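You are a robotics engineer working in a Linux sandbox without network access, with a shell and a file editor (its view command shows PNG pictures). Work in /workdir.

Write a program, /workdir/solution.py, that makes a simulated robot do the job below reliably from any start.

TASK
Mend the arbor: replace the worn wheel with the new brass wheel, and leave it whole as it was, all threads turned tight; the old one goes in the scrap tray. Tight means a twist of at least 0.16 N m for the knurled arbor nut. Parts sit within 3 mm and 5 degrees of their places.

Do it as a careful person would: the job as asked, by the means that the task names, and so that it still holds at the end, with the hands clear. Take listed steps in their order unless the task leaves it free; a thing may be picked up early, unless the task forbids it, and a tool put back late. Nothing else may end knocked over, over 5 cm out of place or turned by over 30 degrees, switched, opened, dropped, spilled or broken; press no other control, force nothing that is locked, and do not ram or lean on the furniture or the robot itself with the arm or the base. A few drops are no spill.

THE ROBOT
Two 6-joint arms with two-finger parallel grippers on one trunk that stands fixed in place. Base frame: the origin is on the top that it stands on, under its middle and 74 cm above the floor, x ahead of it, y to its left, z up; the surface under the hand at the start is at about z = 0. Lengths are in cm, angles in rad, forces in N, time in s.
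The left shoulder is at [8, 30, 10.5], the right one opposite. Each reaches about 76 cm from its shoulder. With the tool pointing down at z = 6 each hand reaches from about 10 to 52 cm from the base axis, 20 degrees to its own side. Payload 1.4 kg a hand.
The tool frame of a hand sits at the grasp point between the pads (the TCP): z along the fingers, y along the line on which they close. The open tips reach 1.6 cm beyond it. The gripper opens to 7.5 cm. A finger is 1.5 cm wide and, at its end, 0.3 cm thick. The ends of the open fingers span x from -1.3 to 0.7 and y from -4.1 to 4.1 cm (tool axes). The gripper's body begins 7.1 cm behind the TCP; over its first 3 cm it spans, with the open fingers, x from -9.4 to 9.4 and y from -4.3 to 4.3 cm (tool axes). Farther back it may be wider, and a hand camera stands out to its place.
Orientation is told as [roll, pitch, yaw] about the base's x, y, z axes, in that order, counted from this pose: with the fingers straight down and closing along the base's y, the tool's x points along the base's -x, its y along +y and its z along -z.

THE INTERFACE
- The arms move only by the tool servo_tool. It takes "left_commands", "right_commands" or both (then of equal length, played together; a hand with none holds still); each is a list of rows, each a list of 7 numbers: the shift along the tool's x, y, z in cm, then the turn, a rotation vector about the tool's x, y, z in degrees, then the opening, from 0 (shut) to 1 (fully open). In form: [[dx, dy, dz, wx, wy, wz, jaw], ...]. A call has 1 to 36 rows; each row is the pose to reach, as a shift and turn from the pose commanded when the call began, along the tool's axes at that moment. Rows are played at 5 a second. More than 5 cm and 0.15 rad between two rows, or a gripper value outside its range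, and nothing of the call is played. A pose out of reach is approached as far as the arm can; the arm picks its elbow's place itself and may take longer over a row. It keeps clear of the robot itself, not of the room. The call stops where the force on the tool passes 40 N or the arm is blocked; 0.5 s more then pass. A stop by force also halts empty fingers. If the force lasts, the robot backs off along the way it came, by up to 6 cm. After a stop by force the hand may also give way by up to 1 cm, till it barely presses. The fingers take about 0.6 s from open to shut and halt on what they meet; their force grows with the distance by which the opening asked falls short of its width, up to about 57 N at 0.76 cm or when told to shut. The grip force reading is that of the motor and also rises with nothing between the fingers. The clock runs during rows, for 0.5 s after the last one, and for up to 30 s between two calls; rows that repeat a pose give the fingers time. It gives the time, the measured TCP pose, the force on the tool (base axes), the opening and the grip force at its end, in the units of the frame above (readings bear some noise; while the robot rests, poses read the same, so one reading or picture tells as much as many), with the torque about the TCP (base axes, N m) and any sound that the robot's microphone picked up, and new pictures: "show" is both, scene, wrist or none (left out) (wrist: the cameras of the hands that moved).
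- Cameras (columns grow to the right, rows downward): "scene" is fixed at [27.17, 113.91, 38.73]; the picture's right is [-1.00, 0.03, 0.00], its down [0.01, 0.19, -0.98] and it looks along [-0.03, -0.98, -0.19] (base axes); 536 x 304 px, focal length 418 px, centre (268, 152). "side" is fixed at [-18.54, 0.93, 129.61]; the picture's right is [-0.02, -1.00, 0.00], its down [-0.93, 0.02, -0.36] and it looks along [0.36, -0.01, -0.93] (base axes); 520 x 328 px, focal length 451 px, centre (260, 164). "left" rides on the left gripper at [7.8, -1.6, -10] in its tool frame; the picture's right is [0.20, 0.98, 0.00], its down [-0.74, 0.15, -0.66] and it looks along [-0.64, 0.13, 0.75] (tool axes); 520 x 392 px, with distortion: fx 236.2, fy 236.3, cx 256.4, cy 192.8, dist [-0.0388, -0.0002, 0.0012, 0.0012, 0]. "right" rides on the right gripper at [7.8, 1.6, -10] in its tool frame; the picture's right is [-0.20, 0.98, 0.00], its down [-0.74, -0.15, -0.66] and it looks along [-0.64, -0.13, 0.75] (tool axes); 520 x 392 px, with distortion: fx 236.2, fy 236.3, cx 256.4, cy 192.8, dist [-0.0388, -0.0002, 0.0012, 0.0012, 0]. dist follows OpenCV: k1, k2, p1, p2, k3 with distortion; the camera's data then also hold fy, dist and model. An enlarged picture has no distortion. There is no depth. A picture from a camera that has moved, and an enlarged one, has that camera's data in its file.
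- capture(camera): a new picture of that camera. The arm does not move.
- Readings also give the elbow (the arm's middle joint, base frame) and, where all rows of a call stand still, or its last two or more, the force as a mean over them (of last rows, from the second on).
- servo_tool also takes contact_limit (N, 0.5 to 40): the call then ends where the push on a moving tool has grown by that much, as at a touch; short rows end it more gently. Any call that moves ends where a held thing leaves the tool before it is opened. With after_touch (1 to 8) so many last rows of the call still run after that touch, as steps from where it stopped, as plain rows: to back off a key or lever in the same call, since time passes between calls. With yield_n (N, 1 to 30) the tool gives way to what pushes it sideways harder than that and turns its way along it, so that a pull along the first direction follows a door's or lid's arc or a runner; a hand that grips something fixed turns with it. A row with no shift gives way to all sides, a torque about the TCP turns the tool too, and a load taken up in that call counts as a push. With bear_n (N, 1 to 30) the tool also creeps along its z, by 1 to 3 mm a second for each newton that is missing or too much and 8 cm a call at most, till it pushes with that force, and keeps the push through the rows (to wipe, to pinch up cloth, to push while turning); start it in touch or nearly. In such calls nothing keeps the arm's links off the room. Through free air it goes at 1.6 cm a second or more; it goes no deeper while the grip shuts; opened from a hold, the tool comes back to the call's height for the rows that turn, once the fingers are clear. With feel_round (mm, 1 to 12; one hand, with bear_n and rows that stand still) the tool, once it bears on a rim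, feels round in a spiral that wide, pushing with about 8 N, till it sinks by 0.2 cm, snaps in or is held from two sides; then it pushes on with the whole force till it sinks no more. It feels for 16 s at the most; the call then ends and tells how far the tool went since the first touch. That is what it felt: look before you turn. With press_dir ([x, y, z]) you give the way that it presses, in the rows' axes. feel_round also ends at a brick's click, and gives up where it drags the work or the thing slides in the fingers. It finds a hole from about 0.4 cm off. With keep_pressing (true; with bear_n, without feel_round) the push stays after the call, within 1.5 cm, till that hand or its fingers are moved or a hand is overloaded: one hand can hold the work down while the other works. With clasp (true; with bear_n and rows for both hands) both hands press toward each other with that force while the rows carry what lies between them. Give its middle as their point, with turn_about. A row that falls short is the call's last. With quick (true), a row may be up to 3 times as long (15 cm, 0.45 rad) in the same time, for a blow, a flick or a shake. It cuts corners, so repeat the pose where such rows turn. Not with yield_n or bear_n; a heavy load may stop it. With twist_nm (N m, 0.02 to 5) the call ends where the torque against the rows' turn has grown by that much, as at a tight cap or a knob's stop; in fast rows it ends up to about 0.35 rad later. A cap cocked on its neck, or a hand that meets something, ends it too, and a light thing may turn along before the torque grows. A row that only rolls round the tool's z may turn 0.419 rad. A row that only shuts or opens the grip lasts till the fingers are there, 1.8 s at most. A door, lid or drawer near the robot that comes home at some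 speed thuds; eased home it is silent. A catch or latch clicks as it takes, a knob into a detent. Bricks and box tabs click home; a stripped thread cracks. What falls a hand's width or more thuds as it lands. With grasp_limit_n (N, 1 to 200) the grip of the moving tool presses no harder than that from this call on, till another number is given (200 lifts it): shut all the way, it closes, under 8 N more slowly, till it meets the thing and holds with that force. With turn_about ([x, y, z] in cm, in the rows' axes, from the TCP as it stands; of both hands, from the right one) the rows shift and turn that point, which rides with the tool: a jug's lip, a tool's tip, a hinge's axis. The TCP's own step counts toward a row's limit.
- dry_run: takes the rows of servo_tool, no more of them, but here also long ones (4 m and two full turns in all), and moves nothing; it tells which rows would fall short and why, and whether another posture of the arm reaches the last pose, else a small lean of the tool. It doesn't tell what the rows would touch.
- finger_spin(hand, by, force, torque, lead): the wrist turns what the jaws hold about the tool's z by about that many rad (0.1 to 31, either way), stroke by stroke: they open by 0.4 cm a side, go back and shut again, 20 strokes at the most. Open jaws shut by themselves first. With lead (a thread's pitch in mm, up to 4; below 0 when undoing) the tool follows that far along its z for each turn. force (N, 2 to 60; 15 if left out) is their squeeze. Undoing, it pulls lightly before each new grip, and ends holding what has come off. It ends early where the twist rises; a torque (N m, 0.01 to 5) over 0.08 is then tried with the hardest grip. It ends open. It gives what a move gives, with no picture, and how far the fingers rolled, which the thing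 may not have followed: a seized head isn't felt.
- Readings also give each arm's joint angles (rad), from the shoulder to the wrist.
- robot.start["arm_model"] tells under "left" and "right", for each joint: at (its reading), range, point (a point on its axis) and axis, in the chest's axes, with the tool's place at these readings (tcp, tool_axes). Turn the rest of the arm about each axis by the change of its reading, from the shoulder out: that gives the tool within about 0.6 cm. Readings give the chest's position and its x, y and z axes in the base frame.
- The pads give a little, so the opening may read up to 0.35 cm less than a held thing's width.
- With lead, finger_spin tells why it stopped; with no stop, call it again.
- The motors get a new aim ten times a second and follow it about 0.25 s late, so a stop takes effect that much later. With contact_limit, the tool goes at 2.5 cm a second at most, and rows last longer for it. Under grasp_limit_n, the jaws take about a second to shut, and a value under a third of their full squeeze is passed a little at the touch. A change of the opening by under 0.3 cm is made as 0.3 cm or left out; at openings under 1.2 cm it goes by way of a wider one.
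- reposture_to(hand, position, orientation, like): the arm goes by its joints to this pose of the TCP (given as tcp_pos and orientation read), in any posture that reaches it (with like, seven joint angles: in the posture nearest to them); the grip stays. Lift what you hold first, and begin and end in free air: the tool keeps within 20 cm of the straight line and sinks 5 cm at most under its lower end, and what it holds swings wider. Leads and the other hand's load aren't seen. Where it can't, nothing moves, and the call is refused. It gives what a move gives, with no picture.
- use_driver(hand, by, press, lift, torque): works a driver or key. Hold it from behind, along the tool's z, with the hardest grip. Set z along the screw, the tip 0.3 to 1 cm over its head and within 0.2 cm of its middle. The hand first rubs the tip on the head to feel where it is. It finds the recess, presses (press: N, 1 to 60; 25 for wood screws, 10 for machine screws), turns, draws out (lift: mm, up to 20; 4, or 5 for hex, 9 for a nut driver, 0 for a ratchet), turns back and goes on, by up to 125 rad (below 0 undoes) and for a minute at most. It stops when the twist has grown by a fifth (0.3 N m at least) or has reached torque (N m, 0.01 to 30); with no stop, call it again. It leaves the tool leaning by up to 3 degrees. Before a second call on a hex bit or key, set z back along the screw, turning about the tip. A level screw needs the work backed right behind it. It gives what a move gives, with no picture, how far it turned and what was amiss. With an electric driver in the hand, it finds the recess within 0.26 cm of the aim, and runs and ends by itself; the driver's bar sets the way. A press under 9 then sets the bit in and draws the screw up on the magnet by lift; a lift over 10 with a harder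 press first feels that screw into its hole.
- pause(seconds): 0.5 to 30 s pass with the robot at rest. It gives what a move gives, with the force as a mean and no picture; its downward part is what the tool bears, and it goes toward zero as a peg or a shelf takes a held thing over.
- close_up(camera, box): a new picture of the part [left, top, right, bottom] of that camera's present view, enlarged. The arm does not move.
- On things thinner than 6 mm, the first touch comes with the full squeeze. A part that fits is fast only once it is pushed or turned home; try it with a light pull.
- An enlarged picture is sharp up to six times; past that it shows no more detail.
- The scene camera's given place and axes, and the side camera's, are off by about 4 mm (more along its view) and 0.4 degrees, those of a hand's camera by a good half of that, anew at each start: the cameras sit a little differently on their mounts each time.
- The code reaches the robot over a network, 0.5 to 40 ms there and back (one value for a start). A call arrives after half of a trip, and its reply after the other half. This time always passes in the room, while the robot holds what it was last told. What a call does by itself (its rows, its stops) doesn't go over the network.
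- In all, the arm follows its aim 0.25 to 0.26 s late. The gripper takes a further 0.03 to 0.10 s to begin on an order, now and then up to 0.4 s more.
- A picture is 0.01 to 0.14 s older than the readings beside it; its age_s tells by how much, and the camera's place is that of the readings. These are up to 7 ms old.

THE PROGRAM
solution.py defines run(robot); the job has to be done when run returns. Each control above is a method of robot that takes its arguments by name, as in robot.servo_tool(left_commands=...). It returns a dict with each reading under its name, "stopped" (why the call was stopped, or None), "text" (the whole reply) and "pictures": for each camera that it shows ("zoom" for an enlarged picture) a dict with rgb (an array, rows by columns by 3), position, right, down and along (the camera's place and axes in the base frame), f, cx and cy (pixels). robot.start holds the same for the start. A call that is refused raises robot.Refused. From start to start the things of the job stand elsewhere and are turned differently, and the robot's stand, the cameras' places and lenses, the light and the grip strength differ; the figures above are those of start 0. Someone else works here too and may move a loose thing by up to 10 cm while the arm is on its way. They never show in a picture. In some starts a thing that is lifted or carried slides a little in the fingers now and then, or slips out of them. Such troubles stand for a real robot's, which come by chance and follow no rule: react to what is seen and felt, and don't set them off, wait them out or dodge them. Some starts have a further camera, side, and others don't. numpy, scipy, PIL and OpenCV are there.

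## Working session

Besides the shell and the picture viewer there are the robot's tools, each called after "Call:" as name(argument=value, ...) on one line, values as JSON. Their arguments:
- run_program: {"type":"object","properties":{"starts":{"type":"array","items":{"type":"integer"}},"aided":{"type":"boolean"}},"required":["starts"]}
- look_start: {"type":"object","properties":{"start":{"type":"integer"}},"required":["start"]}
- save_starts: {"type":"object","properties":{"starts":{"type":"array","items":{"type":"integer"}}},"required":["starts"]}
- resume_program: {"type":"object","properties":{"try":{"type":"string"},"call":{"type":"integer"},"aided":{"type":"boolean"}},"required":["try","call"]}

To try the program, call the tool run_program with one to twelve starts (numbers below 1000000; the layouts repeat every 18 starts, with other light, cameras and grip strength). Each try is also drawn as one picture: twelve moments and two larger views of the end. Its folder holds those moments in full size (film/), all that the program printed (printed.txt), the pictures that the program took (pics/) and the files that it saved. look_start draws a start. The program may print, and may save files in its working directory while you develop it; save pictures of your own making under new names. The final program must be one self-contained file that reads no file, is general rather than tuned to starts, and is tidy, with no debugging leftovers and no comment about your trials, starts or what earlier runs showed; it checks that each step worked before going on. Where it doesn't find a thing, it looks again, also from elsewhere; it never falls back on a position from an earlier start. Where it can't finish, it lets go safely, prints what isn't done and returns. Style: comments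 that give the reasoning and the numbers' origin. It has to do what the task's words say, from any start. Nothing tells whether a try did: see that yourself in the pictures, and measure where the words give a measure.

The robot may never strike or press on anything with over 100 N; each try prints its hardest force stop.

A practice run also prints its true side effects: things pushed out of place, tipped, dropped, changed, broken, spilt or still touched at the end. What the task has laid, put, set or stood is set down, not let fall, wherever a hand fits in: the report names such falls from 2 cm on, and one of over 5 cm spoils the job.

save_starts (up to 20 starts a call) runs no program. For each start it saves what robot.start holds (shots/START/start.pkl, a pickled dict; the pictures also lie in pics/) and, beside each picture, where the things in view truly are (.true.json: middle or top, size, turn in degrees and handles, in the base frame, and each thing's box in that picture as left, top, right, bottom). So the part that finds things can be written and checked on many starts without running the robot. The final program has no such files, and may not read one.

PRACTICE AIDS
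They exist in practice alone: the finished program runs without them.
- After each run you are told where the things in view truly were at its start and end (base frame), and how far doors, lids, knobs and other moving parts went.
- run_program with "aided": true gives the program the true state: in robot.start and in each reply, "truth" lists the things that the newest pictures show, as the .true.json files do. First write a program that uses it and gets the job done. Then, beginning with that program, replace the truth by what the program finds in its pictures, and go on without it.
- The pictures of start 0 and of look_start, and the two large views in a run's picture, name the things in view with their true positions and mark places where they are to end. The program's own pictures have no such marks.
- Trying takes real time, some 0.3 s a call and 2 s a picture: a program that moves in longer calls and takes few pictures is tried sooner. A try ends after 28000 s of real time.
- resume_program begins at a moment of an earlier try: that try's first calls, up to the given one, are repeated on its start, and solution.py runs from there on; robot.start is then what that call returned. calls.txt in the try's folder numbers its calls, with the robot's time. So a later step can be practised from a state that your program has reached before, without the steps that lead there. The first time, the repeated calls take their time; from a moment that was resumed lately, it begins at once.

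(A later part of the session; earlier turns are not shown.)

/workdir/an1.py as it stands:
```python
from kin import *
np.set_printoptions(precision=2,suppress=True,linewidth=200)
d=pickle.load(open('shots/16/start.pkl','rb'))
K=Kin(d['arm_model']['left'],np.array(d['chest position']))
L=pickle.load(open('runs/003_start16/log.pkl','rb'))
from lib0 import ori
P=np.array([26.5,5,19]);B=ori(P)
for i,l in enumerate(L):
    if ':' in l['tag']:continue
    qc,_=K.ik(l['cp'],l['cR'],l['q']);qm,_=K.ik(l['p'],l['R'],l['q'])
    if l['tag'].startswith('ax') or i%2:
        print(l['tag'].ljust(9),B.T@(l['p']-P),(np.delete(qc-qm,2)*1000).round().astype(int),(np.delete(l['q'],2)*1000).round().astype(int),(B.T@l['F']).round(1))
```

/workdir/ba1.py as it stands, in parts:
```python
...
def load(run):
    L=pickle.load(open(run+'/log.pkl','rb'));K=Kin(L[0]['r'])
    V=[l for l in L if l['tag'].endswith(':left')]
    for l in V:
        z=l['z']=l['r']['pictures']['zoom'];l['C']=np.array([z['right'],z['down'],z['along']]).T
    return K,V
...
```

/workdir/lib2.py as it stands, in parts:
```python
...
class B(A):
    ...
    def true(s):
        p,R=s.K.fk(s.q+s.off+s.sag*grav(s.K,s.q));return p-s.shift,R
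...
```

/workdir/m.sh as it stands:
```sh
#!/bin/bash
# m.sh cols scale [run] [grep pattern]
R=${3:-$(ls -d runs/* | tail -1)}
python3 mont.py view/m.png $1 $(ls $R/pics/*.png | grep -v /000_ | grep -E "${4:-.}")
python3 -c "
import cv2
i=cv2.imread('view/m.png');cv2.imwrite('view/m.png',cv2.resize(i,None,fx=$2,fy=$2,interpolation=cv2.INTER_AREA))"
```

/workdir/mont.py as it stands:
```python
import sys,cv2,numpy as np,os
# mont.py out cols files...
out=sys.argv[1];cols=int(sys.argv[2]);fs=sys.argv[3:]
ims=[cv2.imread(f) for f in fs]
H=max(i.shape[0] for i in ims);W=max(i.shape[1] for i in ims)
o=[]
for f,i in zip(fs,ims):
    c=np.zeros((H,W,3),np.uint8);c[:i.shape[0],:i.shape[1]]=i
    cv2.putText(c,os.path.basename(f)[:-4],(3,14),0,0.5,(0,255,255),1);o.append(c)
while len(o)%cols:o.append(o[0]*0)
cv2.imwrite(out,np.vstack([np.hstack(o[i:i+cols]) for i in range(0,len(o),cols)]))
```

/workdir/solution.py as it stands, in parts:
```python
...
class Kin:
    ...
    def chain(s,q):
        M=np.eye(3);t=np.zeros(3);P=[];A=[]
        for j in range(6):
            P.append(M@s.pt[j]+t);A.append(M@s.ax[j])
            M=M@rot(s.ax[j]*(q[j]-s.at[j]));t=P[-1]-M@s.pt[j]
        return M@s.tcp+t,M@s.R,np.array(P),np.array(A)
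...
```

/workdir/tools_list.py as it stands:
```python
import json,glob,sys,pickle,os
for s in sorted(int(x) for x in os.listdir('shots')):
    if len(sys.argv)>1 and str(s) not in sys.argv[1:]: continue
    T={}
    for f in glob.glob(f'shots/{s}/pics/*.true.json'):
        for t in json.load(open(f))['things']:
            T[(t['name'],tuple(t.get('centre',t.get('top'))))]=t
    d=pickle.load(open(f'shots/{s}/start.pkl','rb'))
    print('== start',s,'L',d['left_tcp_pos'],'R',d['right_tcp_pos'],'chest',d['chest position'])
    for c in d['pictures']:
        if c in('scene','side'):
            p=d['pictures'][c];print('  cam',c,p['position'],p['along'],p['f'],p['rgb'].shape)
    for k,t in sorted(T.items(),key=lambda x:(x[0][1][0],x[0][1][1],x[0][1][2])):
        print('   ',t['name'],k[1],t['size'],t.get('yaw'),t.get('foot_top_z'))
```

View /workdir/view/m.png

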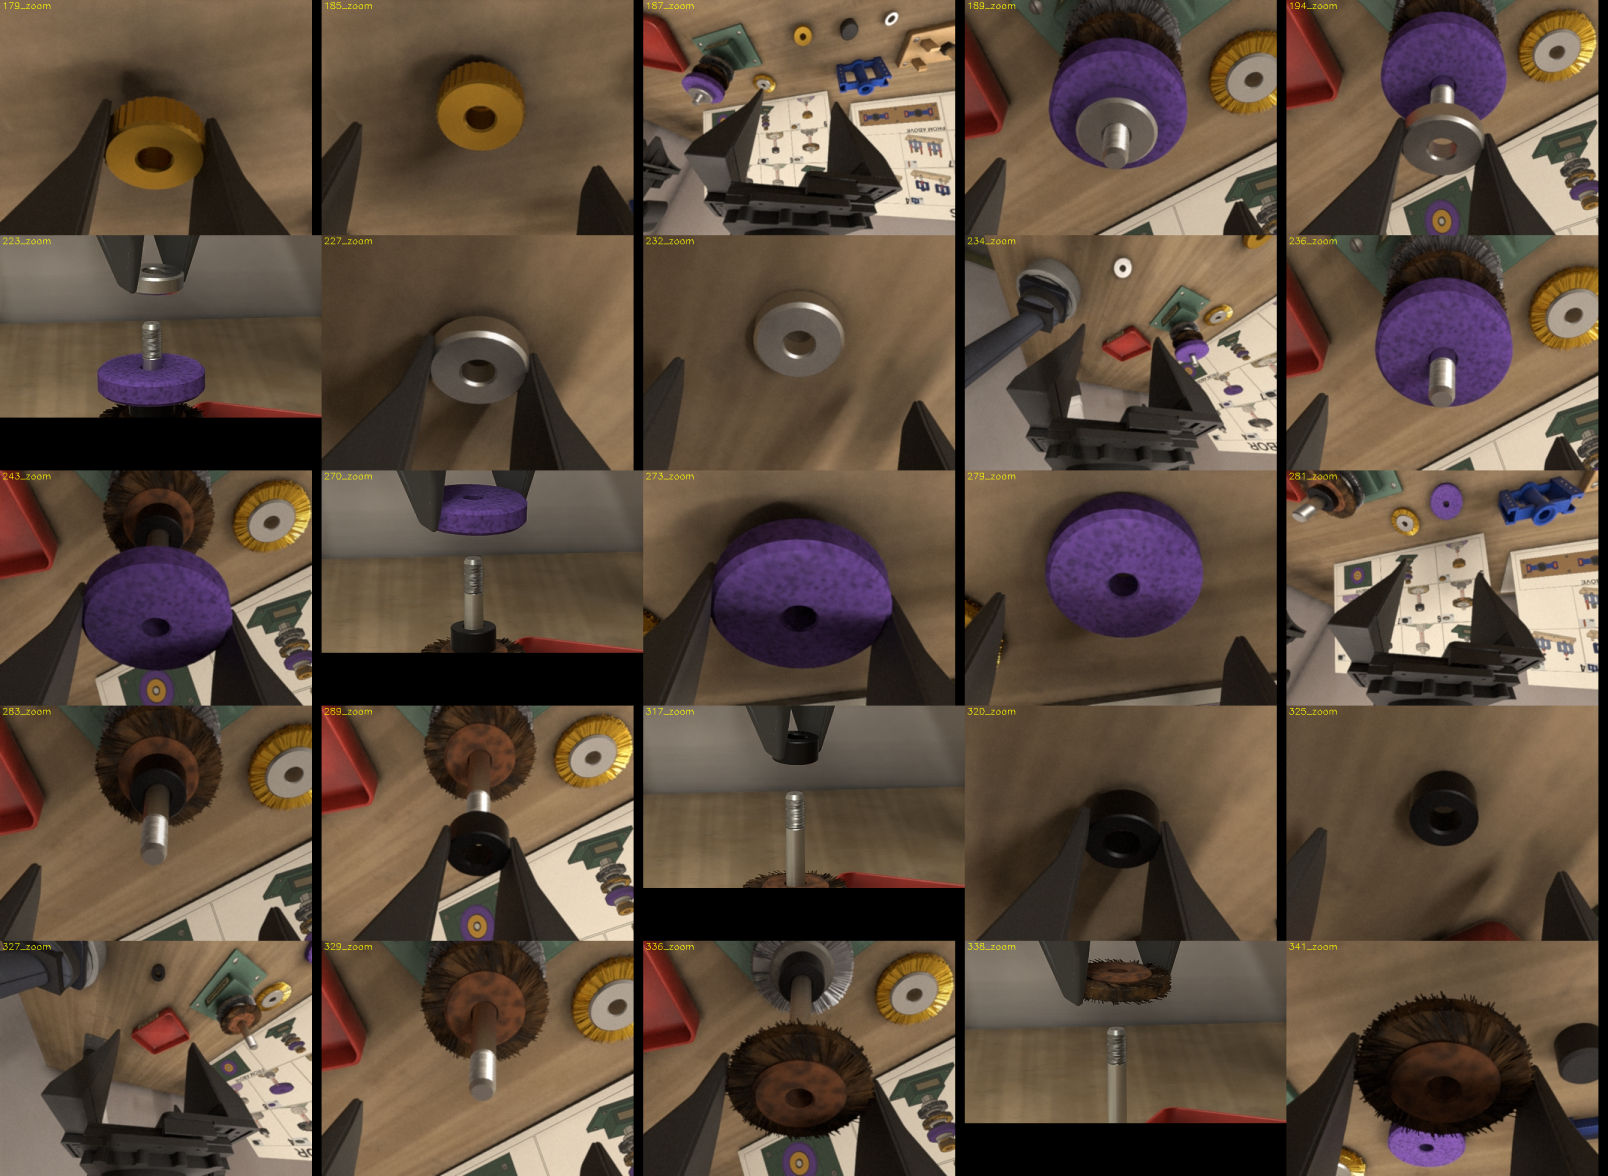

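```bash
cd /workdir && python3 -c "
import pickle,json,glob
d=pickle.load(open('shots/0/start.pkl','rb'));print(d['arm_model']['left']);print([k for k in d])
for s in (12,4,16,14):
  for f in glob.glob(f'shots/{s}/pics/*.true.json'):
    for t in json.load(open(f))['things']:
        if t['name']=='arbor leaflet':print(s,t)
L=pickle.load(open('runs/011_start16/log.pkl','rb'))
print(L[5]['r']['text'])
for l in L:
    if l['r'].get('stopped'): print(l['r']['stopped'],'|',l['r']['text'][-300:])
"; tail -12 runs/011_start16/printed.txt | cut -c1-700; tail -8 runs/004_start16/printed.txt; python3 tools_list.py 12
```

```text
{'at': [0.01222, 0.43232, 0.00017, 1.32872, 1.38317, 1.55806, 0.01414], 'range': [[-2.58309, 3.01942], [-1.53589, 2.05949], [0.0, 0.0], [0.03491, 3.05433], [-1.53589, 1.53589], [0.03491, 3.10669], [-2.05949, 2.05949]], 'point': [[6.0, 30.0, -4.09], [8.0, 29.97, 0.0], [8.0, 29.97, 0.0], [19.06, 29.84, 23.97], [44.25, 29.53, 25.23], [48.18, 29.49, 17.82], [44.22, 29.49, 14.3]], 'axis': [[0.0, 0.0, -1.0], [0.0121, 0.9999, 0.0], [0.0, 0.0, 0.0], [0.0121, 0.9999, 0.0], [0.0121, 0.9999, 0.0], [0.9999, -0.0121, -0.0026], [0.0028, 0.0128, 0.9999]], 'slides': [False, False, False, False, False, False, False], 'tcp': [39.79, 29.31, 1.22], 'tool_axes': [[-1.0, -0.002, 0.0028], [-0.0021, 0.9999, -0.0128], [-0.0028, -0.0128, -0.9999]]}
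['stopped', 'text', 'time_s', 'left_tcp_pos', 'left_orientation', 'left_wrist_force', 'left_ft_torque', 'left_grip_width', 'left_gripper_force', 'left_joint angles', 'left_elbow', 'right_tcp_pos', 'right_orientation', 'right_wrist_force', 'right_ft_torque', 'right_grip_width', 'right_gripper_force', 'right_joint angles', 'right_elbow', 'chest position', 'chest axes', 'pictures', 'arm_model']
12 {'name': 'arbor leaflet', 'centre': [46.1, 0.6, 13.3], 'size': [42.0, 19.3, 26.5], 'yaw': -89.0, 'tilt': 0, 'foot_top_z': [0.0, 26.5], 'box': [209, 146, 293, 213]}
12 {'name': 'arbor leaflet', 'centre': [46.1, 0.6, 13.3], 'size': [42.0, 19.3, 26.5], 'yaw': -89.0, 'tilt': 0, 'foot_top_z': [0.0, 26.5], 'box': [101, 23, 275, 220]}
12 {'name': 'arbor leaflet', 'centre': [46.1, 0.6, 13.3], 'size': [42.0, 19.3, 26.5], 'yaw': -89.0, 'tilt': 0, 'foot_top_z': [0.0, 26.5], 'box': [340, -2, 525, 406]}
12 {'name': 'arbor leaflet', 'centre': [46.1, 0.6, 13.3], 'size': [42.0, 19.3, 26.5], 'yaw': -89.0, 'tilt': 0, 'foot_top_z': [0.0, 26.5], 'box': [-8, -7, 169, 406]}
4 {'name': 'arbor leaflet', 'centre': [51.8, 2.6, 13.3], 'size': [42.0, 19.3, 26.5], 'yaw': -107.0, 'tilt': 0, 'foot_top_z': [0.0, 26.5], 'box': [88, 126, 245, 250]}
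4 {'name': 'arbor leaflet', 'centre': [51.8, 2.6, 13.3], 'size': [42.0, 19.3, 26.5], 'yaw': -107.0, 'tilt': 0, 'foot_top_z': [0.0, 26.5], 'box': [281, 29, 459, 231]}
4 {'name': 'arbor leaflet', 'centre': [51.8, 2.6, 13.3], 'size': [42.0, 19.3, 26.5], 'yaw': -107.0, 'tilt': 0, 'foot_top_z': [0.0, 26.5], 'box': [353, 30, 527, 406]}
4 {'name': 'arbor leaflet', 'centre': [51.8, 2.6, 13.3], 'size': [42.0, 19.3, 26.5], 'yaw': -107.0, 'tilt': 0, 'foot_top_z': [0.0, 26.5], 'box': [-14, 63, 210, 407]}
16 {'name': 'arbor leaflet', 'centre': [51.5, 3.0, 13.3], 'size': [42.0, 19.3, 26.5], 'yaw': -89.0, 'tilt': 0, 'foot_top_z': [0.0, 26.5], 'box': [157, 0, 353, 114]}
16 {'name': 'arbor leaflet', 'centre': [51.5, 3.0, 13.3], 'size': [42.0, 19.3, 26.5], 'yaw': -89.0, 'tilt': 0, 'foot_top_z': [0.0, 26.5], 'box': [24, 133, 175, 304]}
16 {'name': 'arbor leaflet', 'centre': [51.5, 3.0, 13.3], 'size': [42.0, 19.3, 26.5], 'yaw': -89.0, 'tilt': 0, 'foot_top_z': [0.0, 26.5], 'box': [353, 88, 531, 406]}
16 {'name': 'arbor leaflet', 'centre': [51.5, 3.0, 13.3], 'size': [42.0, 19.3, 26.5], 'yaw': -89.0, 'tilt': 0, 'foot_top_z': [0.0, 26.5], 'box': [-14, 66, 195, 406]}
14 {'name': 'arbor leaflet', 'centre': [51.3, -6.8, 13.3], 'size': [42.0, 19.3, 26.5], 'yaw': -89.0, 'tilt': 0, 'foot_top_z': [0.0, 26.5], 'box': [172, 127, 309, 234]}
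14 {'name': 'arbor leaflet', 'centre': [51.3, -6.8, 13.3], 'size': [42.0, 19.3, 26.5], 'yaw': -89.0, 'tilt': 0, 'foot_top_z': [0.0, 26.5], 'box': [157, 55, 276, 198]}
14 {'name': 'arbor leaflet', 'centre': [51.3, -6.8, 13.3], 'size': [42.0, 19.3, 26.5], 'yaw': -89.0, 'tilt': 0, 'foot_top_z': [0.0, 26.5], 'box': [270, 78, 530, 407]}
14 {'name': 'arbor leaflet', 'centre': [51.3, -6.8, 13.3], 'size': [42.0, 19.3, 26.5], 'yaw': -89.0, 'tilt': 0, 'foot_top_z': [0.0, 26.5], 'box': [-15, 71, 117, 321]}
time_s: 7.5
left_tcp_pos: [26.68, 5.61, 18.92]
left_orientation: [-0.026, -0.316, -0.901]
left_wrist_force: [-0.4, -1.8, -2.2]
left_ft_torque: [-0.04, -0.05, 0.07]
left_grip_width: 4.51
left_gripper_force: 0.1
left_joint angles: [0.853, 0.087, 0.0, 1.47, 1.271, 1.531, -0.045]
left_elbow: [8.8, 26.71, 36.81]
right_tcp_pos: [39.76, -29.43, 12.46]
right_orientation: [0.01, 0.012, -0.002]
right_wrist_force: [-0.1, 0.6, 0.4]
right_ft_torque: [0.02, 0.03, 0.02]
right_grip_width: 7.5
right_gripper_force: 0.1
right_joint angles: [0.01, 0.442, 0.0, 1.286, 1.424, 1.56, 0.012]
right_elbow: [19.29, -29.92, 34.39]
left joints allow a turn about the tool's z of: [2.094, -2.094]
chest position: [-0.0, 0.01, 10.49]
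chest axes: [[1.0, 0.0, 0.0], [0.0, 1.0, 0.0], [0.0, 0.0, 1.0]]
stopped in row 3 (left hand): the held thing left the tool; the commanded pose is now the measured one | ght_elbow: [19.29, -29.92, 34.39]
left joints allow a turn about the tool's z of: [2.094, -2.094]
chest position: [-0.0, 0.01, 10.49]
chest axes: [[1.0, 0.0, 0.0], [0.0, 1.0, 0.0], [0.0, 0.0, 1.0]]
stopped in row 3 (left hand): the held thing left the tool; the commanded pose is now the measured one
[ 2. -3. -5.  1. -1. -1.] [0.24 0.32 0.15 0.1  0.17 0.06]
[ 1. -2. -0. -2.  0.  1.] [0.07 0.07 0.07 0.04]

F 15 15.4 3.12
-39 0.22 -90 | -36 0.26 -90 | -30 0.18 -90 | -27 0.12 -90 | -30 0.2 -90 | -49 0.28 -90 | 
F 25 23.9 3.08
-47 0.33 -90 | -49 0.29 -90 | -37 0.22 -90 | -25 0.14 -90 | -36 0.27 -90 | -53 0.4 -90 | -52 0.38 -90 | -49 0.31 -90 | 
F 35 33.5 3.1
-61 0.51 -90 | -55 0.38 -90 | -47 0.27 -90 | -31 0.18 -90 | -47 0.31 -90 | -70 0.55 -90 | -69 0.53 -90 | -56 0.42 -90 | -46 0.29 -90 | -36 0.17 -90 | 
F 200 51.2 3.06
-83 0.76 -90 | -79 0.62 -90 | -66 0.49 -90 | -47 0.29 -90 | -45 0.32 -90 | -83 0.67 -90 | -107 0.84 -90 | -88 0.63 -90 | -43 0.24 -90 | -52 0.38 -90 | -71 0.53 -90 |  p [27.68  3.55 15.14] lag [  1   6   8  72  -6 -24] F [-0.3 -0.5 -1.6] T [ 0.1  -0.03  0.07] w 0.0 time_s: 128.9 | left_gripper_force: 39.1 | stopped in row 3 (left hand): the held thing left the tool; the commanded pose is now the measured one
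-24 0.07 -83 | -39 0.05 -83 | -42 0.03 -83 | -41 0.04 -83 | -43 0.04 -83 | -40 0.04 -83 | -41 0.06 -83 | -44 0.07 -83 | -41 0.05 -83 | -39 0.03 -83 | [([26.5, 5.0, 13.8], -83.0, 0)]
line [ 0.    0.05 -0.11] [ 0.1 -2.7 -1.9 -0.1 -1.7 -1.9] settled [0.   0.03 0.01] [-0.2 -0.7  1.  -2.2 -1.1 -0.2] 4.5
1.51 every row is in reach
1.52 every row is in reach
1.525 every row is in reach
1.53 every row is in reach
1.535 every row is in reach
1.54 every row is in reach
1.55 last pose from here; it does with the tool turned by [-0.227, 0.122, 0.052] rad about the base axes)
== start 12 L [39.69, 29.37, 11.72] R [39.73, -29.34, 12.41] chest [0.01, 0.02, 10.49]
  cam scene [-6.01 50.32 80.64] [ 0.3562 -0.5615 -0.7469] 417.6 (304, 536, 3)
  cam side [-128.32  139.39   54.84] [ 0.7598 -0.6314 -0.1551] 450.6 (328, 520, 3)
    brass wheel (20.8, 17.1, 0.6) [5.6, 5.6, 1.2] -137.0 [0.0, 1.2]
    pedal reflector (21.0, 45.6, 3.7) [0.7, 1.6, 6.4] -90.0 [0.5, 6.9]
    pedal reflector (21.0, 49.2, 3.7) [0.7, 1.6, 6.4] -90.0 [0.5, 6.9]
    pedal parts board (21.0, 51.0, 1.2) [37.0, 3.6, 2.4] -90.0 [0.0, 2.4]
    pedal reflector (21.0, 52.8, 3.7) [0.7, 1.6, 6.4] -90.0 [0.5, 6.9]
    scrap (26.3, -9.9, 0.4) [11.4, 9.4] -71.0 None
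    scrap tray (26.3, -9.9, 1.4) [12.0, 10.0, 2.8] -71.0 [0.0, 2.8]
    steel wire wheel (26.5, 5.0, 6.5) [5.6, 5.6, 1.2] -90.0 [5.9, 7.1]
    worn wheel (26.5, 5.0, 8.9) [5.6, 5.6, 1.2] -90.0 [8.3, 9.5]
    stripping disc (26.5, 5.0, 11.4) [5.6, 5.6, 1.3] -90.0 [10.7, 12.0]
    arbor flange (26.5, 5.0, 12.5) [3.2, 3.2, 0.9] -90.0 [12.0, 12.9]
    knurled arbor nut (26.5, 5.0, 13.8) [3.2, 3.2, 1.7] -90.0 [13.0, 14.7]
    pedal dust cap (27.5, 28.2, 1.1) [2.7, 2.7, 2.1] -90.0 [0.0, 2.1]
    pedal body (35.5, 30.5, 3.9) [8.7, 3.0, 7.8] -90.0 [0.0, 7.8]
    arbor leaflet (46.1, 0.6, 13.3) [42.0, 19.3, 26.5] -89.0 [0.0, 26.5]
    pedal leaflet (57.4, 51.0, 13.3) [42.0, 19.3, 26.5] -90.0 [0.0, 26.5]
```

```bash
mkdir -p /workdir/old /workdir/src && cd /workdir && mv an1.py exp?.py kin.py lib0.py old/ && cat > src/a_head.py <<'EOF'
"""Mend the arbor: swap its worn wheel for the brass wheel, with the left arm and its camera.

1. Look round, find the arbor, and calibrate arm and camera on it.
2. Undo the nut; lay nut, flange, disc and spacer on bare table; lay the worn wheel in the tray.
3. Slide on brass wheel, spacer, disc and flange; run the nut down and turn it tight.

Lengths are in cm and forces in N; angles are in rad, but spin, pitch and lean are in degrees.
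"""
import copy
from collections import namedtuple

import cv2
import numpy as np
from scipy import ndimage
from scipy.optimize import least_squares
from scipy.spatial.transform import Rotation

UP = np.array([0.0, 0.0, 1.0])
DOWN = np.diag([-1.0, 1.0, -1.0])  # the tool's axes at orientation [0, 0, 0]


class Mishap(Exception):
    """A step went wrong in a way that a fresh look and another attempt may mend."""


class GiveUp(Exception):
    """The job cannot be finished."""


def turn(vector):
    """The matrix of a rotation vector."""
    return cv2.Rodrigues(np.asarray(vector, float))[0]


def turn_vector(matrix):
    return Rotation.from_matrix(matrix).as_rotvec()


def length(vectors):
    return np.linalg.norm(vectors, axis=-1)


def ring(radius, z, count=72):
    """Points on a level circle about the z axis."""
    angle = np.arange(count) * 2 * np.pi / count
    return np.c_[radius * np.cos(angle), radius * np.sin(angle), np.full(count, z)]


EOF
cat > src/b_arm.py <<'EOF'
# ---------------------------------------------------------------- the arm

JOINTS = [0, 1, 3, 4, 5, 6]  # the readings list seven joints, of which the third is fixed
# Friction holds each joint this far behind its command (half of the measured hysteresis).
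DRAG = np.array([6, 18, 17, 12, 10, 9]) * 1e-3
FULL_OPENING = 7.5
GRIP_DEPTH = 1.0  # parts are pinched this far beyond the TCP, 0.6 short of the fingertips


class Chain:
    """Kinematics of the left arm, from the robot's own description of it."""

    def __init__(self, start):
        model, chest = start["arm_model"]["left"], np.array(start["chest position"])
        self.zero = np.array(model["at"])[JOINTS]
        self.low, self.high = np.array(model["range"])[JOINTS].T
        self.points = np.array(model["point"])[JOINTS] + chest
        self.axes = np.array(model["axis"], float)[JOINTS]
        self.axes /= length(self.axes)[:, None]
        self.tcp = np.array(model["tcp"]) + chest
        self.tool = Rotation.from_matrix(np.array(model["tool_axes"]).T).as_matrix()

    def corrected(self, offsets, tilt, rise):
        """This chain with errors in the joints' zeros, on a stand that is tilted and raised."""
        new, lean = copy.copy(self), turn([*tilt, 0])
        new.zero = self.zero - offsets
        new.points, new.tcp = self.points @ lean.T + rise * UP, lean @ self.tcp + rise * UP
        new.axes, new.tool = self.axes @ lean.T, lean @ self.tool
        return new

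    def walk(self, q):
        """The TCP, the tool's axes, and each joint's point and axis at the joint angles q."""
        spun, shift, points, axes = np.eye(3), np.zeros(3), [], []
        for point, axis, angle in zip(self.points, self.axes, q - self.zero):
            points.append(spun @ point + shift)
            axes.append(spun @ axis)
            spun = spun @ turn(axis * angle)
            shift = points[-1] - spun @ point
        return spun @ self.tcp + shift, spun @ self.tool, np.array(points), np.array(axes)

    def pose(self, q):
        return self.walk(q)[:2]

    def solve(self, tcp, tool, seed):
        """Joint angles for a pose, or None where it leaves no room to overcome the drag."""
        q = np.array(seed, float)
        for _ in range(40):
            now, axes_now, points, axes = self.walk(q)
            error = np.r_[tcp - now, 20 * turn_vector(tool @ axes_now.T)]  # a 20 cm hand
            if np.abs(error).max() < 2e-3:
                return q if np.all((q > self.low + DRAG + 0.012) & (q < self.high - DRAG - 0.012)) else None
            slope = np.vstack([np.cross(axes, now - points).T, 20 * axes.T])
            step = np.linalg.solve(slope.T @ slope + 0.05 * np.eye(6), slope.T @ error)
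            q += step * min(1, 0.4 / np.abs(step).max())
        return None

    def bearing(self, point):
        """The direction from the arm's foot to a point."""
        away = point - self.points[0]
        return np.arctan2(away[1], away[0])

    def reach(self, point, spin, pitch, lean=0):
        """Joint angles that bring the grip to a point, or None.

        The fingers are pitched from the vertical, away from the arm's foot at spin 0; spin swings
        that about the vertical, so a held part stays level. Lean tips all of it farther outward.
        """
        bearing = self.bearing(point)
        spin, pitch, lean = np.radians([spin, pitch, lean])
        tool = turn(bearing * UP) @ turn([0, -lean, 0]) @ turn(spin * UP) @ turn([0, -pitch, 0]) @ DOWN
        seed = self.zero + [-bearing, 0, 0, 0, 0, spin]
        return self.solve(point - GRIP_DEPTH * tool[:, 2], tool, seed)

    def reach_leaning(self, point, spin, pitch):
        """As reach, with the least lean that will do: high up the wrist cannot point straight down."""
        for lean in range(0, 60, 4):
            q = self.reach(point, spin, pitch, lean)
            if q is not None:
                return q
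        return None


class Arm:
    """Moves the left arm along paths of joint angles.

    servo_tool takes steps from the commanded pose, which no reading tells, so the commanded joint
    angles are kept in `aim`. `q` holds the measured ones, and `chain` says where these truly are.
    """

    def __init__(self, robot):
        self.robot = robot
        self.nominal = self.chain = Chain(robot.start)
        self.read(robot.start)
        self.aim, self.opening = self.q, FULL_OPENING

    def read(self, reply):
        self.q = np.array(reply["left_joint angles"])[JOINTS]
        self.width = reply["left_grip_width"]
        self.force = np.array(reply["left_wrist_force"])
        self.twist = reply["left_ft_torque"][2]

    def grip_point(self):
        tcp, tool = self.chain.pose(self.q)
        return tcp + GRIP_DEPTH * tool[:, 2]

    def rows(self, path):
        tcp, tool = self.nominal.pose(self.aim)
        jaw = min(1.0, self.opening / FULL_OPENING)
        return [np.r_[tool.T @ (at - tcp), np.degrees(turn_vector(tool.T @ axes)), jaw].tolist()
                for at, axes in map(self.nominal.pose, path)]

    def divide(self, path):
        """The path from the present aim on, in steps within a row's 5 cm and 0.15 rad."""
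        steps = [self.aim]
        for goal in path:
            count = 1
            while True:
                part = np.linspace(steps[-1], goal, count + 1)
                poses = [self.nominal.pose(q) for q in part]
                size = max(max(length(a[0] - b[0]) / 3.5, length(turn_vector(a[1].T @ b[1])) / 0.145)
                           for a, b in zip(poses, poses[1:]))
                if size <= 1:
                    break
                count = int(np.ceil(count * size))
            steps.extend(part[1:])
        return steps[1:]

    def play(self, path, **options):
        """Command these joint angles one after the other; a Mishap if the robot cuts that short."""
        steps = self.divide(path)
        for first in range(0, len(steps), 36):
            part = steps[first:first + 36]
            reply = self.robot.servo_tool(left_commands=self.rows(part), **options)
            self.read(reply)
            self.aim = part[-1]
            if reply["stopped"] or "out of reach" in reply["text"]:
                self.aim = self.q
                raise Mishap(reply["stopped"] or "a pose was out of reach")

    def forget_aim(self):
        """After a stop the commanded pose is known only to within the drag: name it anew."""
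        tcp, tool = self.nominal.pose(self.q)
        aim = self.q
        self.read(self.robot.reposture_to(
            hand="left", position=tcp.tolist(), like=np.insert(aim, 2, 0).tolist(),
            orientation=Rotation.from_matrix(tool @ DOWN).as_euler("xyz").tolist()))
        self.aim = aim

    def allows(self, path):
        """Whether the robot would follow this path without meeting itself."""
        return "every row is in reach" in self.robot.dry_run(left_commands=self.rows(path))["text"]

    def glide(self, path, **options):
        """Follow a path to a millimetre or two, each joint commanded ahead by its drag."""
        path = np.array([self.q, *path])
        way = np.clip(np.diff(path, axis=0) / 3e-4, -1, 1)
        aims = list(path + DRAG * np.vstack([way[:1], way]))
        self.play(aims + aims[-1:], **options)

    def line(self, goal, step=0.6):
        """Glide straight to the pose of these joint angles, `step` cm a row."""
        if goal is None:
            raise Mishap("a pose is beyond the arm's joints")
        (start, axes), (end, end_axes) = self.chain.pose(self.q), self.chain.pose(goal)
        swing = turn_vector(end_axes @ axes.T)
        count = int(max(2, np.ceil(length(end - start) / step), np.ceil(length(swing) / 0.1)))
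        path = []
        for share in np.arange(1, count + 1) / count:
            near = self.q + share * (goal - self.q)
            q = self.chain.solve(start + share * (end - start), turn(share * swing) @ axes, near)
            path.append(near if q is None else q)
        self.glide(path)

    def settle(self, goal, within=0.07, nudges=3):
        """Nudge the joints that stuck short of their goal or slid past it."""
        for _ in range(nudges):
            if length(self.chain.pose(goal)[0] - self.chain.pose(self.q)[0]) < within:
                return
            error, lead = goal - self.q, self.aim - self.q
            pulling = lead * np.sign(error) > 0.6 * DRAG
            aim = np.where(pulling, self.aim + 0.9 * error, goal + 0.85 * DRAG * np.sign(error))
            aim = np.where(np.abs(error) > 1.2e-3, aim, self.q + 0.8 * lead)
            self.play([(self.aim + aim) / 2, aim, aim])

    def open(self, width):
        """Take the strain off the joints, so that the hand does not spring, and open the fingers."""
        self.play([self.q])
        self.opening = min(width, FULL_OPENING)
        self.play([self.aim])

    def close(self, force):
        self.opening = 0
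        self.play([self.aim], grasp_limit_n=force)


EOF
cat > src/x1.py <<'EOF'
import pickle
np.set_printoptions(precision=2,suppress=True,linewidth=200)
def run(robot):
    a=Arm(robot);log=[];base=a.chain.points[0]*[1,1,0]
    def shot(tag,box=(0,0,520,392)):
        r=robot.close_up(camera='left',box=list(box));log.append(dict(tag=tag,q=a.q,w=a.width,z=r['pictures']['zoom'],truth=r.get('truth')))
    def go(P,spin,pitch):
        q=a.chain.reach_leaning(P,spin,pitch);a.play([q,q,q])
    pol=lambda r,b,z:base+[r*np.cos(np.radians(b)),r*np.sin(np.radians(b)),z]
    N=[t for t in robot.start['truth'] if t['name'] in('knurled arbor nut','worn wheel','stripping disc')][0]['centre'];N=np.array([N[0],N[1],0.])
    go(pol(30,0,20),0,16)
    for b in (-10,-35,-60,-85): go(pol(22,b,22),0,14);shot('s1')
    for b in (-70,-48,-26): go(pol(33,b,22),0,18);shot('s2')
    u=(N-base)/length(N-base)
    for back,z,spin,pitch in [(8,19,0,12),(0,18,90,12),(0,18,45,12),(-1,18,0,22),(0,18,-90,12),(0,18,-45,12),(3,16.5,0,8),(0,16.5,0,12)]:
        go(N-back*u+z*UP,spin,pitch);shot('cal',(130,0,390,196))
    go(pol(22,-40,12),0,0)
    for w in (7.5,4,1.5):
        a.open(w);shot('fin',(160,90,360,241))
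    def bias():
        s=np.array([1,1,-1,1,1,1])*DRAG;q=a.aim.copy();o=[]
        for g in (1,-1):
            a.play(list(np.linspace(a.aim,q+g*3*s,8))+[q+g*3*s]*2);o.append(a.aim-a.q)
        a.play([q]);return ((o[0]+o[1])*500).round(1),((o[0]-o[1])*500).round(1)
    print('bias',bias())
    q=a.q;t=robot.pause(seconds=.5)['time_s']
    try:
        a.forget_aim();print('moved',(a.q-q)*1e3,robot.pause(seconds=.5)['time_s']-t);print('bias',bias())
    except Exception as e: print(e)
    pickle.dump((robot.start,log),open('log.pkl','wb'))
EOF
cat src/a_head.py src/b_arm.py src/x1.py > solution.py; python3 - <<'EOF'
import pickle,time
exec(open('solution.py').read())
d=pickle.load(open('shots/0/start.pkl','rb'));c=Chain(d);base=c.points[0]*[1,1,0]
t=time.time()
for r in (32.3,35.7):
  for p in (4,7,10,13):
    ok=[s for s in range(-120,121,10) if c.reach(base+[r*.7,-r*.714,15.4],s,p) is not None];print(r,p,ok)
for r in (44,47,50,53,56):
    print(r,[(p,[s for s in range(-90,91,30) if c.reach(base+[r*.5,-r*.866,1.1],s,p) is not None and c.reach(base+[r*.5,-r*.866,5],s,p) is not None]) for p in (10,20,30)])
print(time.time()-t)
EOF
```

```text
32.3 4 [-100, -90, -80, -70, -60, -50, -40, -30, -20, -10, 0, 10, 20, 30, 40, 50, 60, 70, 80, 90, 100]
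32.3 7 [-90, -80, -70, -60, -50, -40, -30, -20, -10, 0, 10, 20, 30, 40, 50, 60, 70, 80, 90]
32.3 10 [-90, -80, -70, -60, -50, -40, -30, -20, -10, 0, 10, 20, 30, 40, 50, 60, 70, 80, 90]
32.3 13 [-80, -70, -60, -50, -40, -30, -20, -10, 0, 10, 20, 30, 40, 50, 60, 70, 80]
35.7 4 []
35.7 7 [-70, -60, -50, -40, -30, -20, -10, 0, 10, 20, 30, 40, 50, 60, 70]
35.7 10 [-70, -60, -50, -40, -30, -20, -10, 0, 10, 20, 30, 40, 50, 60, 70]
35.7 13 [-70, -60, -50, -40, -30, -20, -10, 0, 10, 20, 30, 40, 50, 60, 70]
44 [(10, [-90, -60, -30, 0, 30, 60, 90]), (20, [-90, -60, -30, 0, 30, 60, 90]), (30, [-90, -60, -30, 0, 30, 60, 90])]
47 [(10, [-90, -60, -30, 0, 30, 60, 90]), (20, [-90, -60, -30, 0, 30, 60, 90]), (30, [-90, -60, -30, 0, 30, 60, 90])]
50 [(10, []), (20, [-60, -30, 0, 30, 60]), (30, [-60, -30, 0, 30, 60])]
53 [(10, []), (20, [-30, 0, 30]), (30, [-60, -30, 0, 30, 60])]
56 [(10, []), (20, []), (30, [-30, 0, 30])]
0.9841313362121582
```

Call:
run_program(starts=[3,11,12,16], aided=true)

```text
start 3: the program ran to its end; ended at 54 s after 50 calls; force stops 0; side effects: none; picture: runs/012_start3/film.png
truly, at the start (base frame, cm): steel wire wheel middle [31.5, 5.0, 6.5], turned -90.0 degrees; brass wheel middle [10.9, 1.5, 0.6], turned 103.0 degrees; stripping disc middle [31.5, 5.0, 11.4], turned -90.0 degrees; arbor flange middle [31.5, 5.0, 12.5], turned -90.0 degrees; knurled arbor nut middle [31.5, 5.0, 13.8], turned -90.0 degrees; worn wheel middle [31.5, 5.0, 8.9], turned -90.0 degrees; scrap top [35.1, -16.5, 0.4], turned -67.0 degrees; pedal body middle [40.5, 30.5, 3.9], turned -90.0 degrees; pedal dust cap middle [32.5, 28.2, 1.1], turned -90.0 degrees; knurled axle nut middle [32.5, 34.5, 0.6], turned -90.0 degrees; small green bearing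 middle [26.0, 34.5, 1.7], turned -90.0 degrees; scrap tray middle [35.1, -16.5, 1.4], turned -67.0 degrees; large red bearing middle [26.0, 40.0, 1.7], turned -90.0 degrees; pedal reflector middle [26.0, 45.6, 3.7], turned -90.0 degrees; pedal reflector middle [26.0, 49.2, 3.7], turned -90.0 degrees; pedal parts board middle [26.0, 51.0, 1.2], turned -90.0 degrees
truly, at the end (base frame, cm): steel wire wheel middle [31.5, 5.0, 6.5], turned -90.0 degrees; brass wheel middle [10.9, 1.5, 0.6], turned 103.0 degrees; stripping disc middle [31.5, 5.0, 11.4], turned -90.0 degrees; arbor flange middle [31.5, 5.0, 12.5], turned -90.0 degrees; knurled arbor nut middle [31.5, 5.0, 13.8], turned -90.0 degrees; worn wheel middle [31.5, 5.0, 8.9], turned -90.0 degrees; scrap top [35.1, -16.5, 0.4], turned -67.0 degrees; scrap tray middle [35.1, -16.5, 1.4], turned -67.0 degrees; pedal dust cap middle [32.5, 28.2, 1.1], turned -90.0 degrees; small green bearing middle [26.0, 34.5, 1.7], turned -90.0 degrees; knurled axle nut middle [32.5, 34.5, 0.6], turned -90.0 degrees; pedal body middle [40.5, 30.5, 3.9], turned -90.0 degrees; large red bearing middle [26.0, 40.0, 1.7], turned -90.0 degrees; arbor leaflet middle [55.1, -2.8, 13.3], turned -91.0 degrees; pedal reflector middle [26.0, 45.6, 3.7], turned -90.0 degrees; pedal reflector middle [26.0, 49.2, 3.7], turned -90.0 degrees
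bias (array([-1.5,  2. , -4.5, -0.5, -1.5, -2. ]), array([  8.5,  12. , -15.5,   9.5,   9.5,  13. ]))
moved [-2.  4. -3.  5. -2. -2.] 1.7999999999999972
bias (array([ 2. ,  2.5, -4.5,  0. ,  1. ,  2. ]), array([  6. ,  11.5, -15.5,  10. ,  10. ,  11. ]))

start 11: the program ran to its end; ended at 52 s after 50 calls; force stops 0; side effects: none; picture: runs/012_start11/film.png
truly, at the start (base frame, cm): arbor flange middle [31.5, 10.0, 5.5], turned -90.0 degrees; steel wire wheel middle [31.5, 10.0, 6.5], turned -90.0 degrees; arbor spacer middle [31.5, 10.0, 7.7], turned -90.0 degrees; brass wheel middle [40.0, 1.1, 0.6], turned -4.0 degrees; arbor spacer middle [31.5, 10.0, 10.1], turned -90.0 degrees; stripping disc middle [31.5, 10.0, 11.4], turned -90.0 degrees; arbor flange middle [31.5, 10.0, 12.5], turned -90.0 degrees; knurled arbor nut middle [31.5, 10.0, 13.8], turned -90.0 degrees; worn wheel middle [31.5, 10.0, 8.9], turned -90.0 degrees; scrap top [21.1, -7.2, 0.4], turned -66.0 degrees; pedal body middle [40.5, 35.5, 3.9], turned -90.0 degrees; pedal dust cap middle [32.5, 33.2, 1.1], turned -90.0 degrees; knurled axle nut middle [32.5, 39.5, 0.6], turned -90.0 degrees; small green bearing middle [26.0, 39.5, 1.7], turned -90.0 degrees; pedal reflector middle [26.0, 50.6, 3.7], turned -90.0 degrees; scrap tray middle [21.1, -7.2, 1.4], turned -66.0 degrees
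truly, at the end (base frame, cm): arbor flange middle [31.5, 10.0, 5.5], turned -90.0 degrees; steel wire wheel middle [31.5, 10.0, 6.5], turned -90.0 degrees; arbor spacer middle [31.5, 10.0, 7.7], turned -90.0 degrees; brass wheel middle [40.0, 1.1, 0.6], turned -4.0 degrees; arbor spacer middle [31.5, 10.0, 10.1], turned -90.0 degrees; stripping disc middle [31.5, 10.0, 11.4], turned -90.0 degrees; arbor flange middle [31.5, 10.0, 12.5], turned -90.0 degrees; knurled arbor nut middle [31.5, 10.0, 13.8], turned -90.0 degrees; worn wheel middle [31.5, 10.0, 8.9], turned -90.0 degrees; scrap top [21.1, -7.2, 0.4], turned -66.0 degrees; pedal dust cap middle [32.5, 33.2, 1.1], turned -90.0 degrees; scrap tray middle [21.1, -7.2, 1.4], turned -66.0 degrees; small green bearing middle [26.0, 39.5, 1.7], turned -90.0 degrees; pedal body middle [40.5, 35.5, 3.9], turned -90.0 degrees; knurled axle nut middle [32.5, 39.5, 0.6], turned -90.0 degrees; arbor leaflet middle [59.0, -4.7, 13.3], turned -99.0 degrees
bias (array([-1. ,  1.5, -7. ,  2. ,  0.5, -1.5]), array([  5. ,  12.5, -18. ,  14. ,  11.5,   9.5]))
moved [-2.  4. -4.  2.  0.  4.] 1.7000000000000028
bias (array([-0. , -3.5,  0. , -3. , -1. , -1.5]), array([  2. ,  15.5, -18. ,  11. ,   8. ,   9.5]))

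start 12: the program ran to its end; ended at 53 s after 50 calls; force stops 0; side effects: none; picture: runs/012_start12/film.png
truly, at the start (base frame, cm): steel wire wheel middle [26.5, 5.0, 6.5], turned -90.0 degrees; brass wheel middle [20.8, 17.1, 0.6], turned -137.0 degrees; stripping disc middle [26.5, 5.0, 11.4], turned -90.0 degrees; arbor flange middle [26.5, 5.0, 12.5], turned -90.0 degrees; knurled arbor nut middle [26.5, 5.0, 13.8], turned -90.0 degrees; worn wheel middle [26.5, 5.0, 8.9], turned -90.0 degrees; scrap top [26.3, -9.9, 0.4], turned -71.0 degrees; pedal body middle [35.5, 30.5, 3.9], turned -90.0 degrees; pedal dust cap middle [27.5, 28.2, 1.1], turned -90.0 degrees; pedal reflector middle [21.0, 45.6, 3.7], turned -90.0 degrees; scrap tray middle [26.3, -9.9, 1.4], turned -71.0 degrees; pedal leaflet middle [57.4, 51.0, 13.3], turned -90.0 degrees; pedal reflector middle [21.0, 49.2, 3.7], turned -90.0 degrees; arbor leaflet middle [46.1, 0.6, 13.3], turned -89.0 degrees; pedal parts board middle [21.0, 51.0, 1.2], turned -90.0 degrees; pedal reflector middle [21.0, 52.8, 3.7], turned -90.0 degrees
truly, at the end (base frame, cm): steel wire wheel middle [26.5, 5.0, 6.5], turned -90.0 degrees; brass wheel middle [20.8, 17.1, 0.6], turned -137.0 degrees; stripping disc middle [26.5, 5.0, 11.4], turned -90.0 degrees; worn wheel middle [26.5, 5.0, 8.9], turned -90.0 degrees; scrap top [26.3, -9.9, 0.4], turned -71.0 degrees; pedal dust cap middle [27.5, 28.2, 1.1], turned -90.0 degrees; pedal body middle [35.5, 30.5, 3.9], turned -90.0 degrees; scrap tray middle [26.3, -9.9, 1.4], turned -71.0 degrees; arbor leaflet middle [46.1, 0.6, 13.3], turned -89.0 degrees; pedal reflector middle [21.0, 45.6, 3.7], turned -90.0 degrees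; pedal reflector middle [21.0, 49.2, 3.7], turned -90.0 degrees; pedal parts board middle [21.0, 51.0, 1.2], turned -90.0 degrees; pedal reflector middle [21.0, 52.8, 3.7], turned -90.0 degrees; pedal reflector middle [21.0, 56.4, 3.7], turned -90.0 degrees
bias (array([ 1. , -0.5, -1.5, -0.5, -1. ,  2.5]), array([  5. ,  16.5, -19.5,  12.5,  10. ,   8.5]))
moved [ 0.  2. -2.  1.  1.  4.] 1.7000000000000028
bias (array([ 0.5,  2. , -5.5,  1. ,  0.5,  1.5]), array([  6.5,  13. , -13.5,   9. ,  12.5,   9.5]))

start 16: the program ran to its end; ended at 53 s after 50 calls; force stops 0; side effects: none; picture: runs/012_start16/film.png
truly, at the start (base frame, cm): arbor flange middle [26.5, 5.0, 5.5], turned -90.0 degrees; steel wire wheel middle [26.5, 5.0, 6.5], turned -90.0 degrees; arbor spacer middle [26.5, 5.0, 7.7], turned -90.0 degrees; brass wheel middle [35.5, 8.4, 0.6], turned -8.0 degrees; arbor spacer middle [26.5, 5.0, 10.1], turned -90.0 degrees; stripping disc middle [26.5, 5.0, 11.4], turned -90.0 degrees; arbor flange middle [26.5, 5.0, 12.5], turned -90.0 degrees; knurled arbor nut middle [26.5, 5.0, 13.8], turned -90.0 degrees; worn wheel middle [26.5, 5.0, 8.9], turned -90.0 degrees; scrap top [20.5, -9.7, 0.4], turned -116.0 degrees; pedal body middle [35.5, 30.5, 3.9], turned -90.0 degrees; pedal dust cap middle [27.5, 28.2, 1.1], turned -90.0 degrees; pedal reflector middle [21.0, 45.6, 3.7], turned -90.0 degrees; pedal leaflet middle [57.4, 51.0, 13.3], turned -90.0 degrees; pedal reflector middle [21.0, 49.2, 3.7], turned -90.0 degrees; arbor leaflet middle [51.5, 3.0, 13.3], turned -89.0 degrees
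truly, at the end (base frame, cm): arbor flange middle [26.5, 5.0, 5.5], turned -90.0 degrees; steel wire wheel middle [26.5, 5.0, 6.5], turned -90.0 degrees; arbor spacer middle [26.5, 5.0, 7.7], turned -90.0 degrees; brass wheel middle [35.5, 8.4, 0.6], turned -8.0 degrees; arbor spacer middle [26.5, 5.0, 10.1], turned -90.0 degrees; stripping disc middle [26.5, 5.0, 11.4], turned -90.0 degrees; arbor flange middle [26.5, 5.0, 12.5], turned -90.0 degrees; knurled arbor nut middle [26.5, 5.0, 13.8], turned -90.0 degrees; worn wheel middle [26.5, 5.0, 8.9], turned -90.0 degrees; scrap top [20.5, -9.7, 0.4], turned -116.0 degrees; pedal dust cap middle [27.5, 28.2, 1.1], turned -90.0 degrees; pedal body middle [35.5, 30.5, 3.9], turned -90.0 degrees; scrap tray middle [20.5, -9.7, 1.4], turned -116.0 degrees; pedal reflector middle [21.0, 45.6, 3.7], turned -90.0 degrees; arbor leaflet middle [51.5, 3.0, 13.3], turned -89.0 degrees; pedal reflector middle [21.0, 49.2, 3.7], turned -90.0 degrees
bias (array([ 3.5, -4.5,  1.5, -3.5,  2.5,  1.5]), array([  5.5,  14.5, -17.5,  11.5,  12.5,  11.5]))
moved [-1.  5. -9.  3.  1.  7.] 1.8000000000000043
bias (array([-0.5, -3. , -3. , -1. ,  0.5, -0.5]), array([  5.5,  13. , -16. ,   9. ,  12.5,   9.5]))
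```

```bash
cd /workdir && ./m.sh 5 0.6 runs/012_start3 zoom
```

```text
(no output)
```

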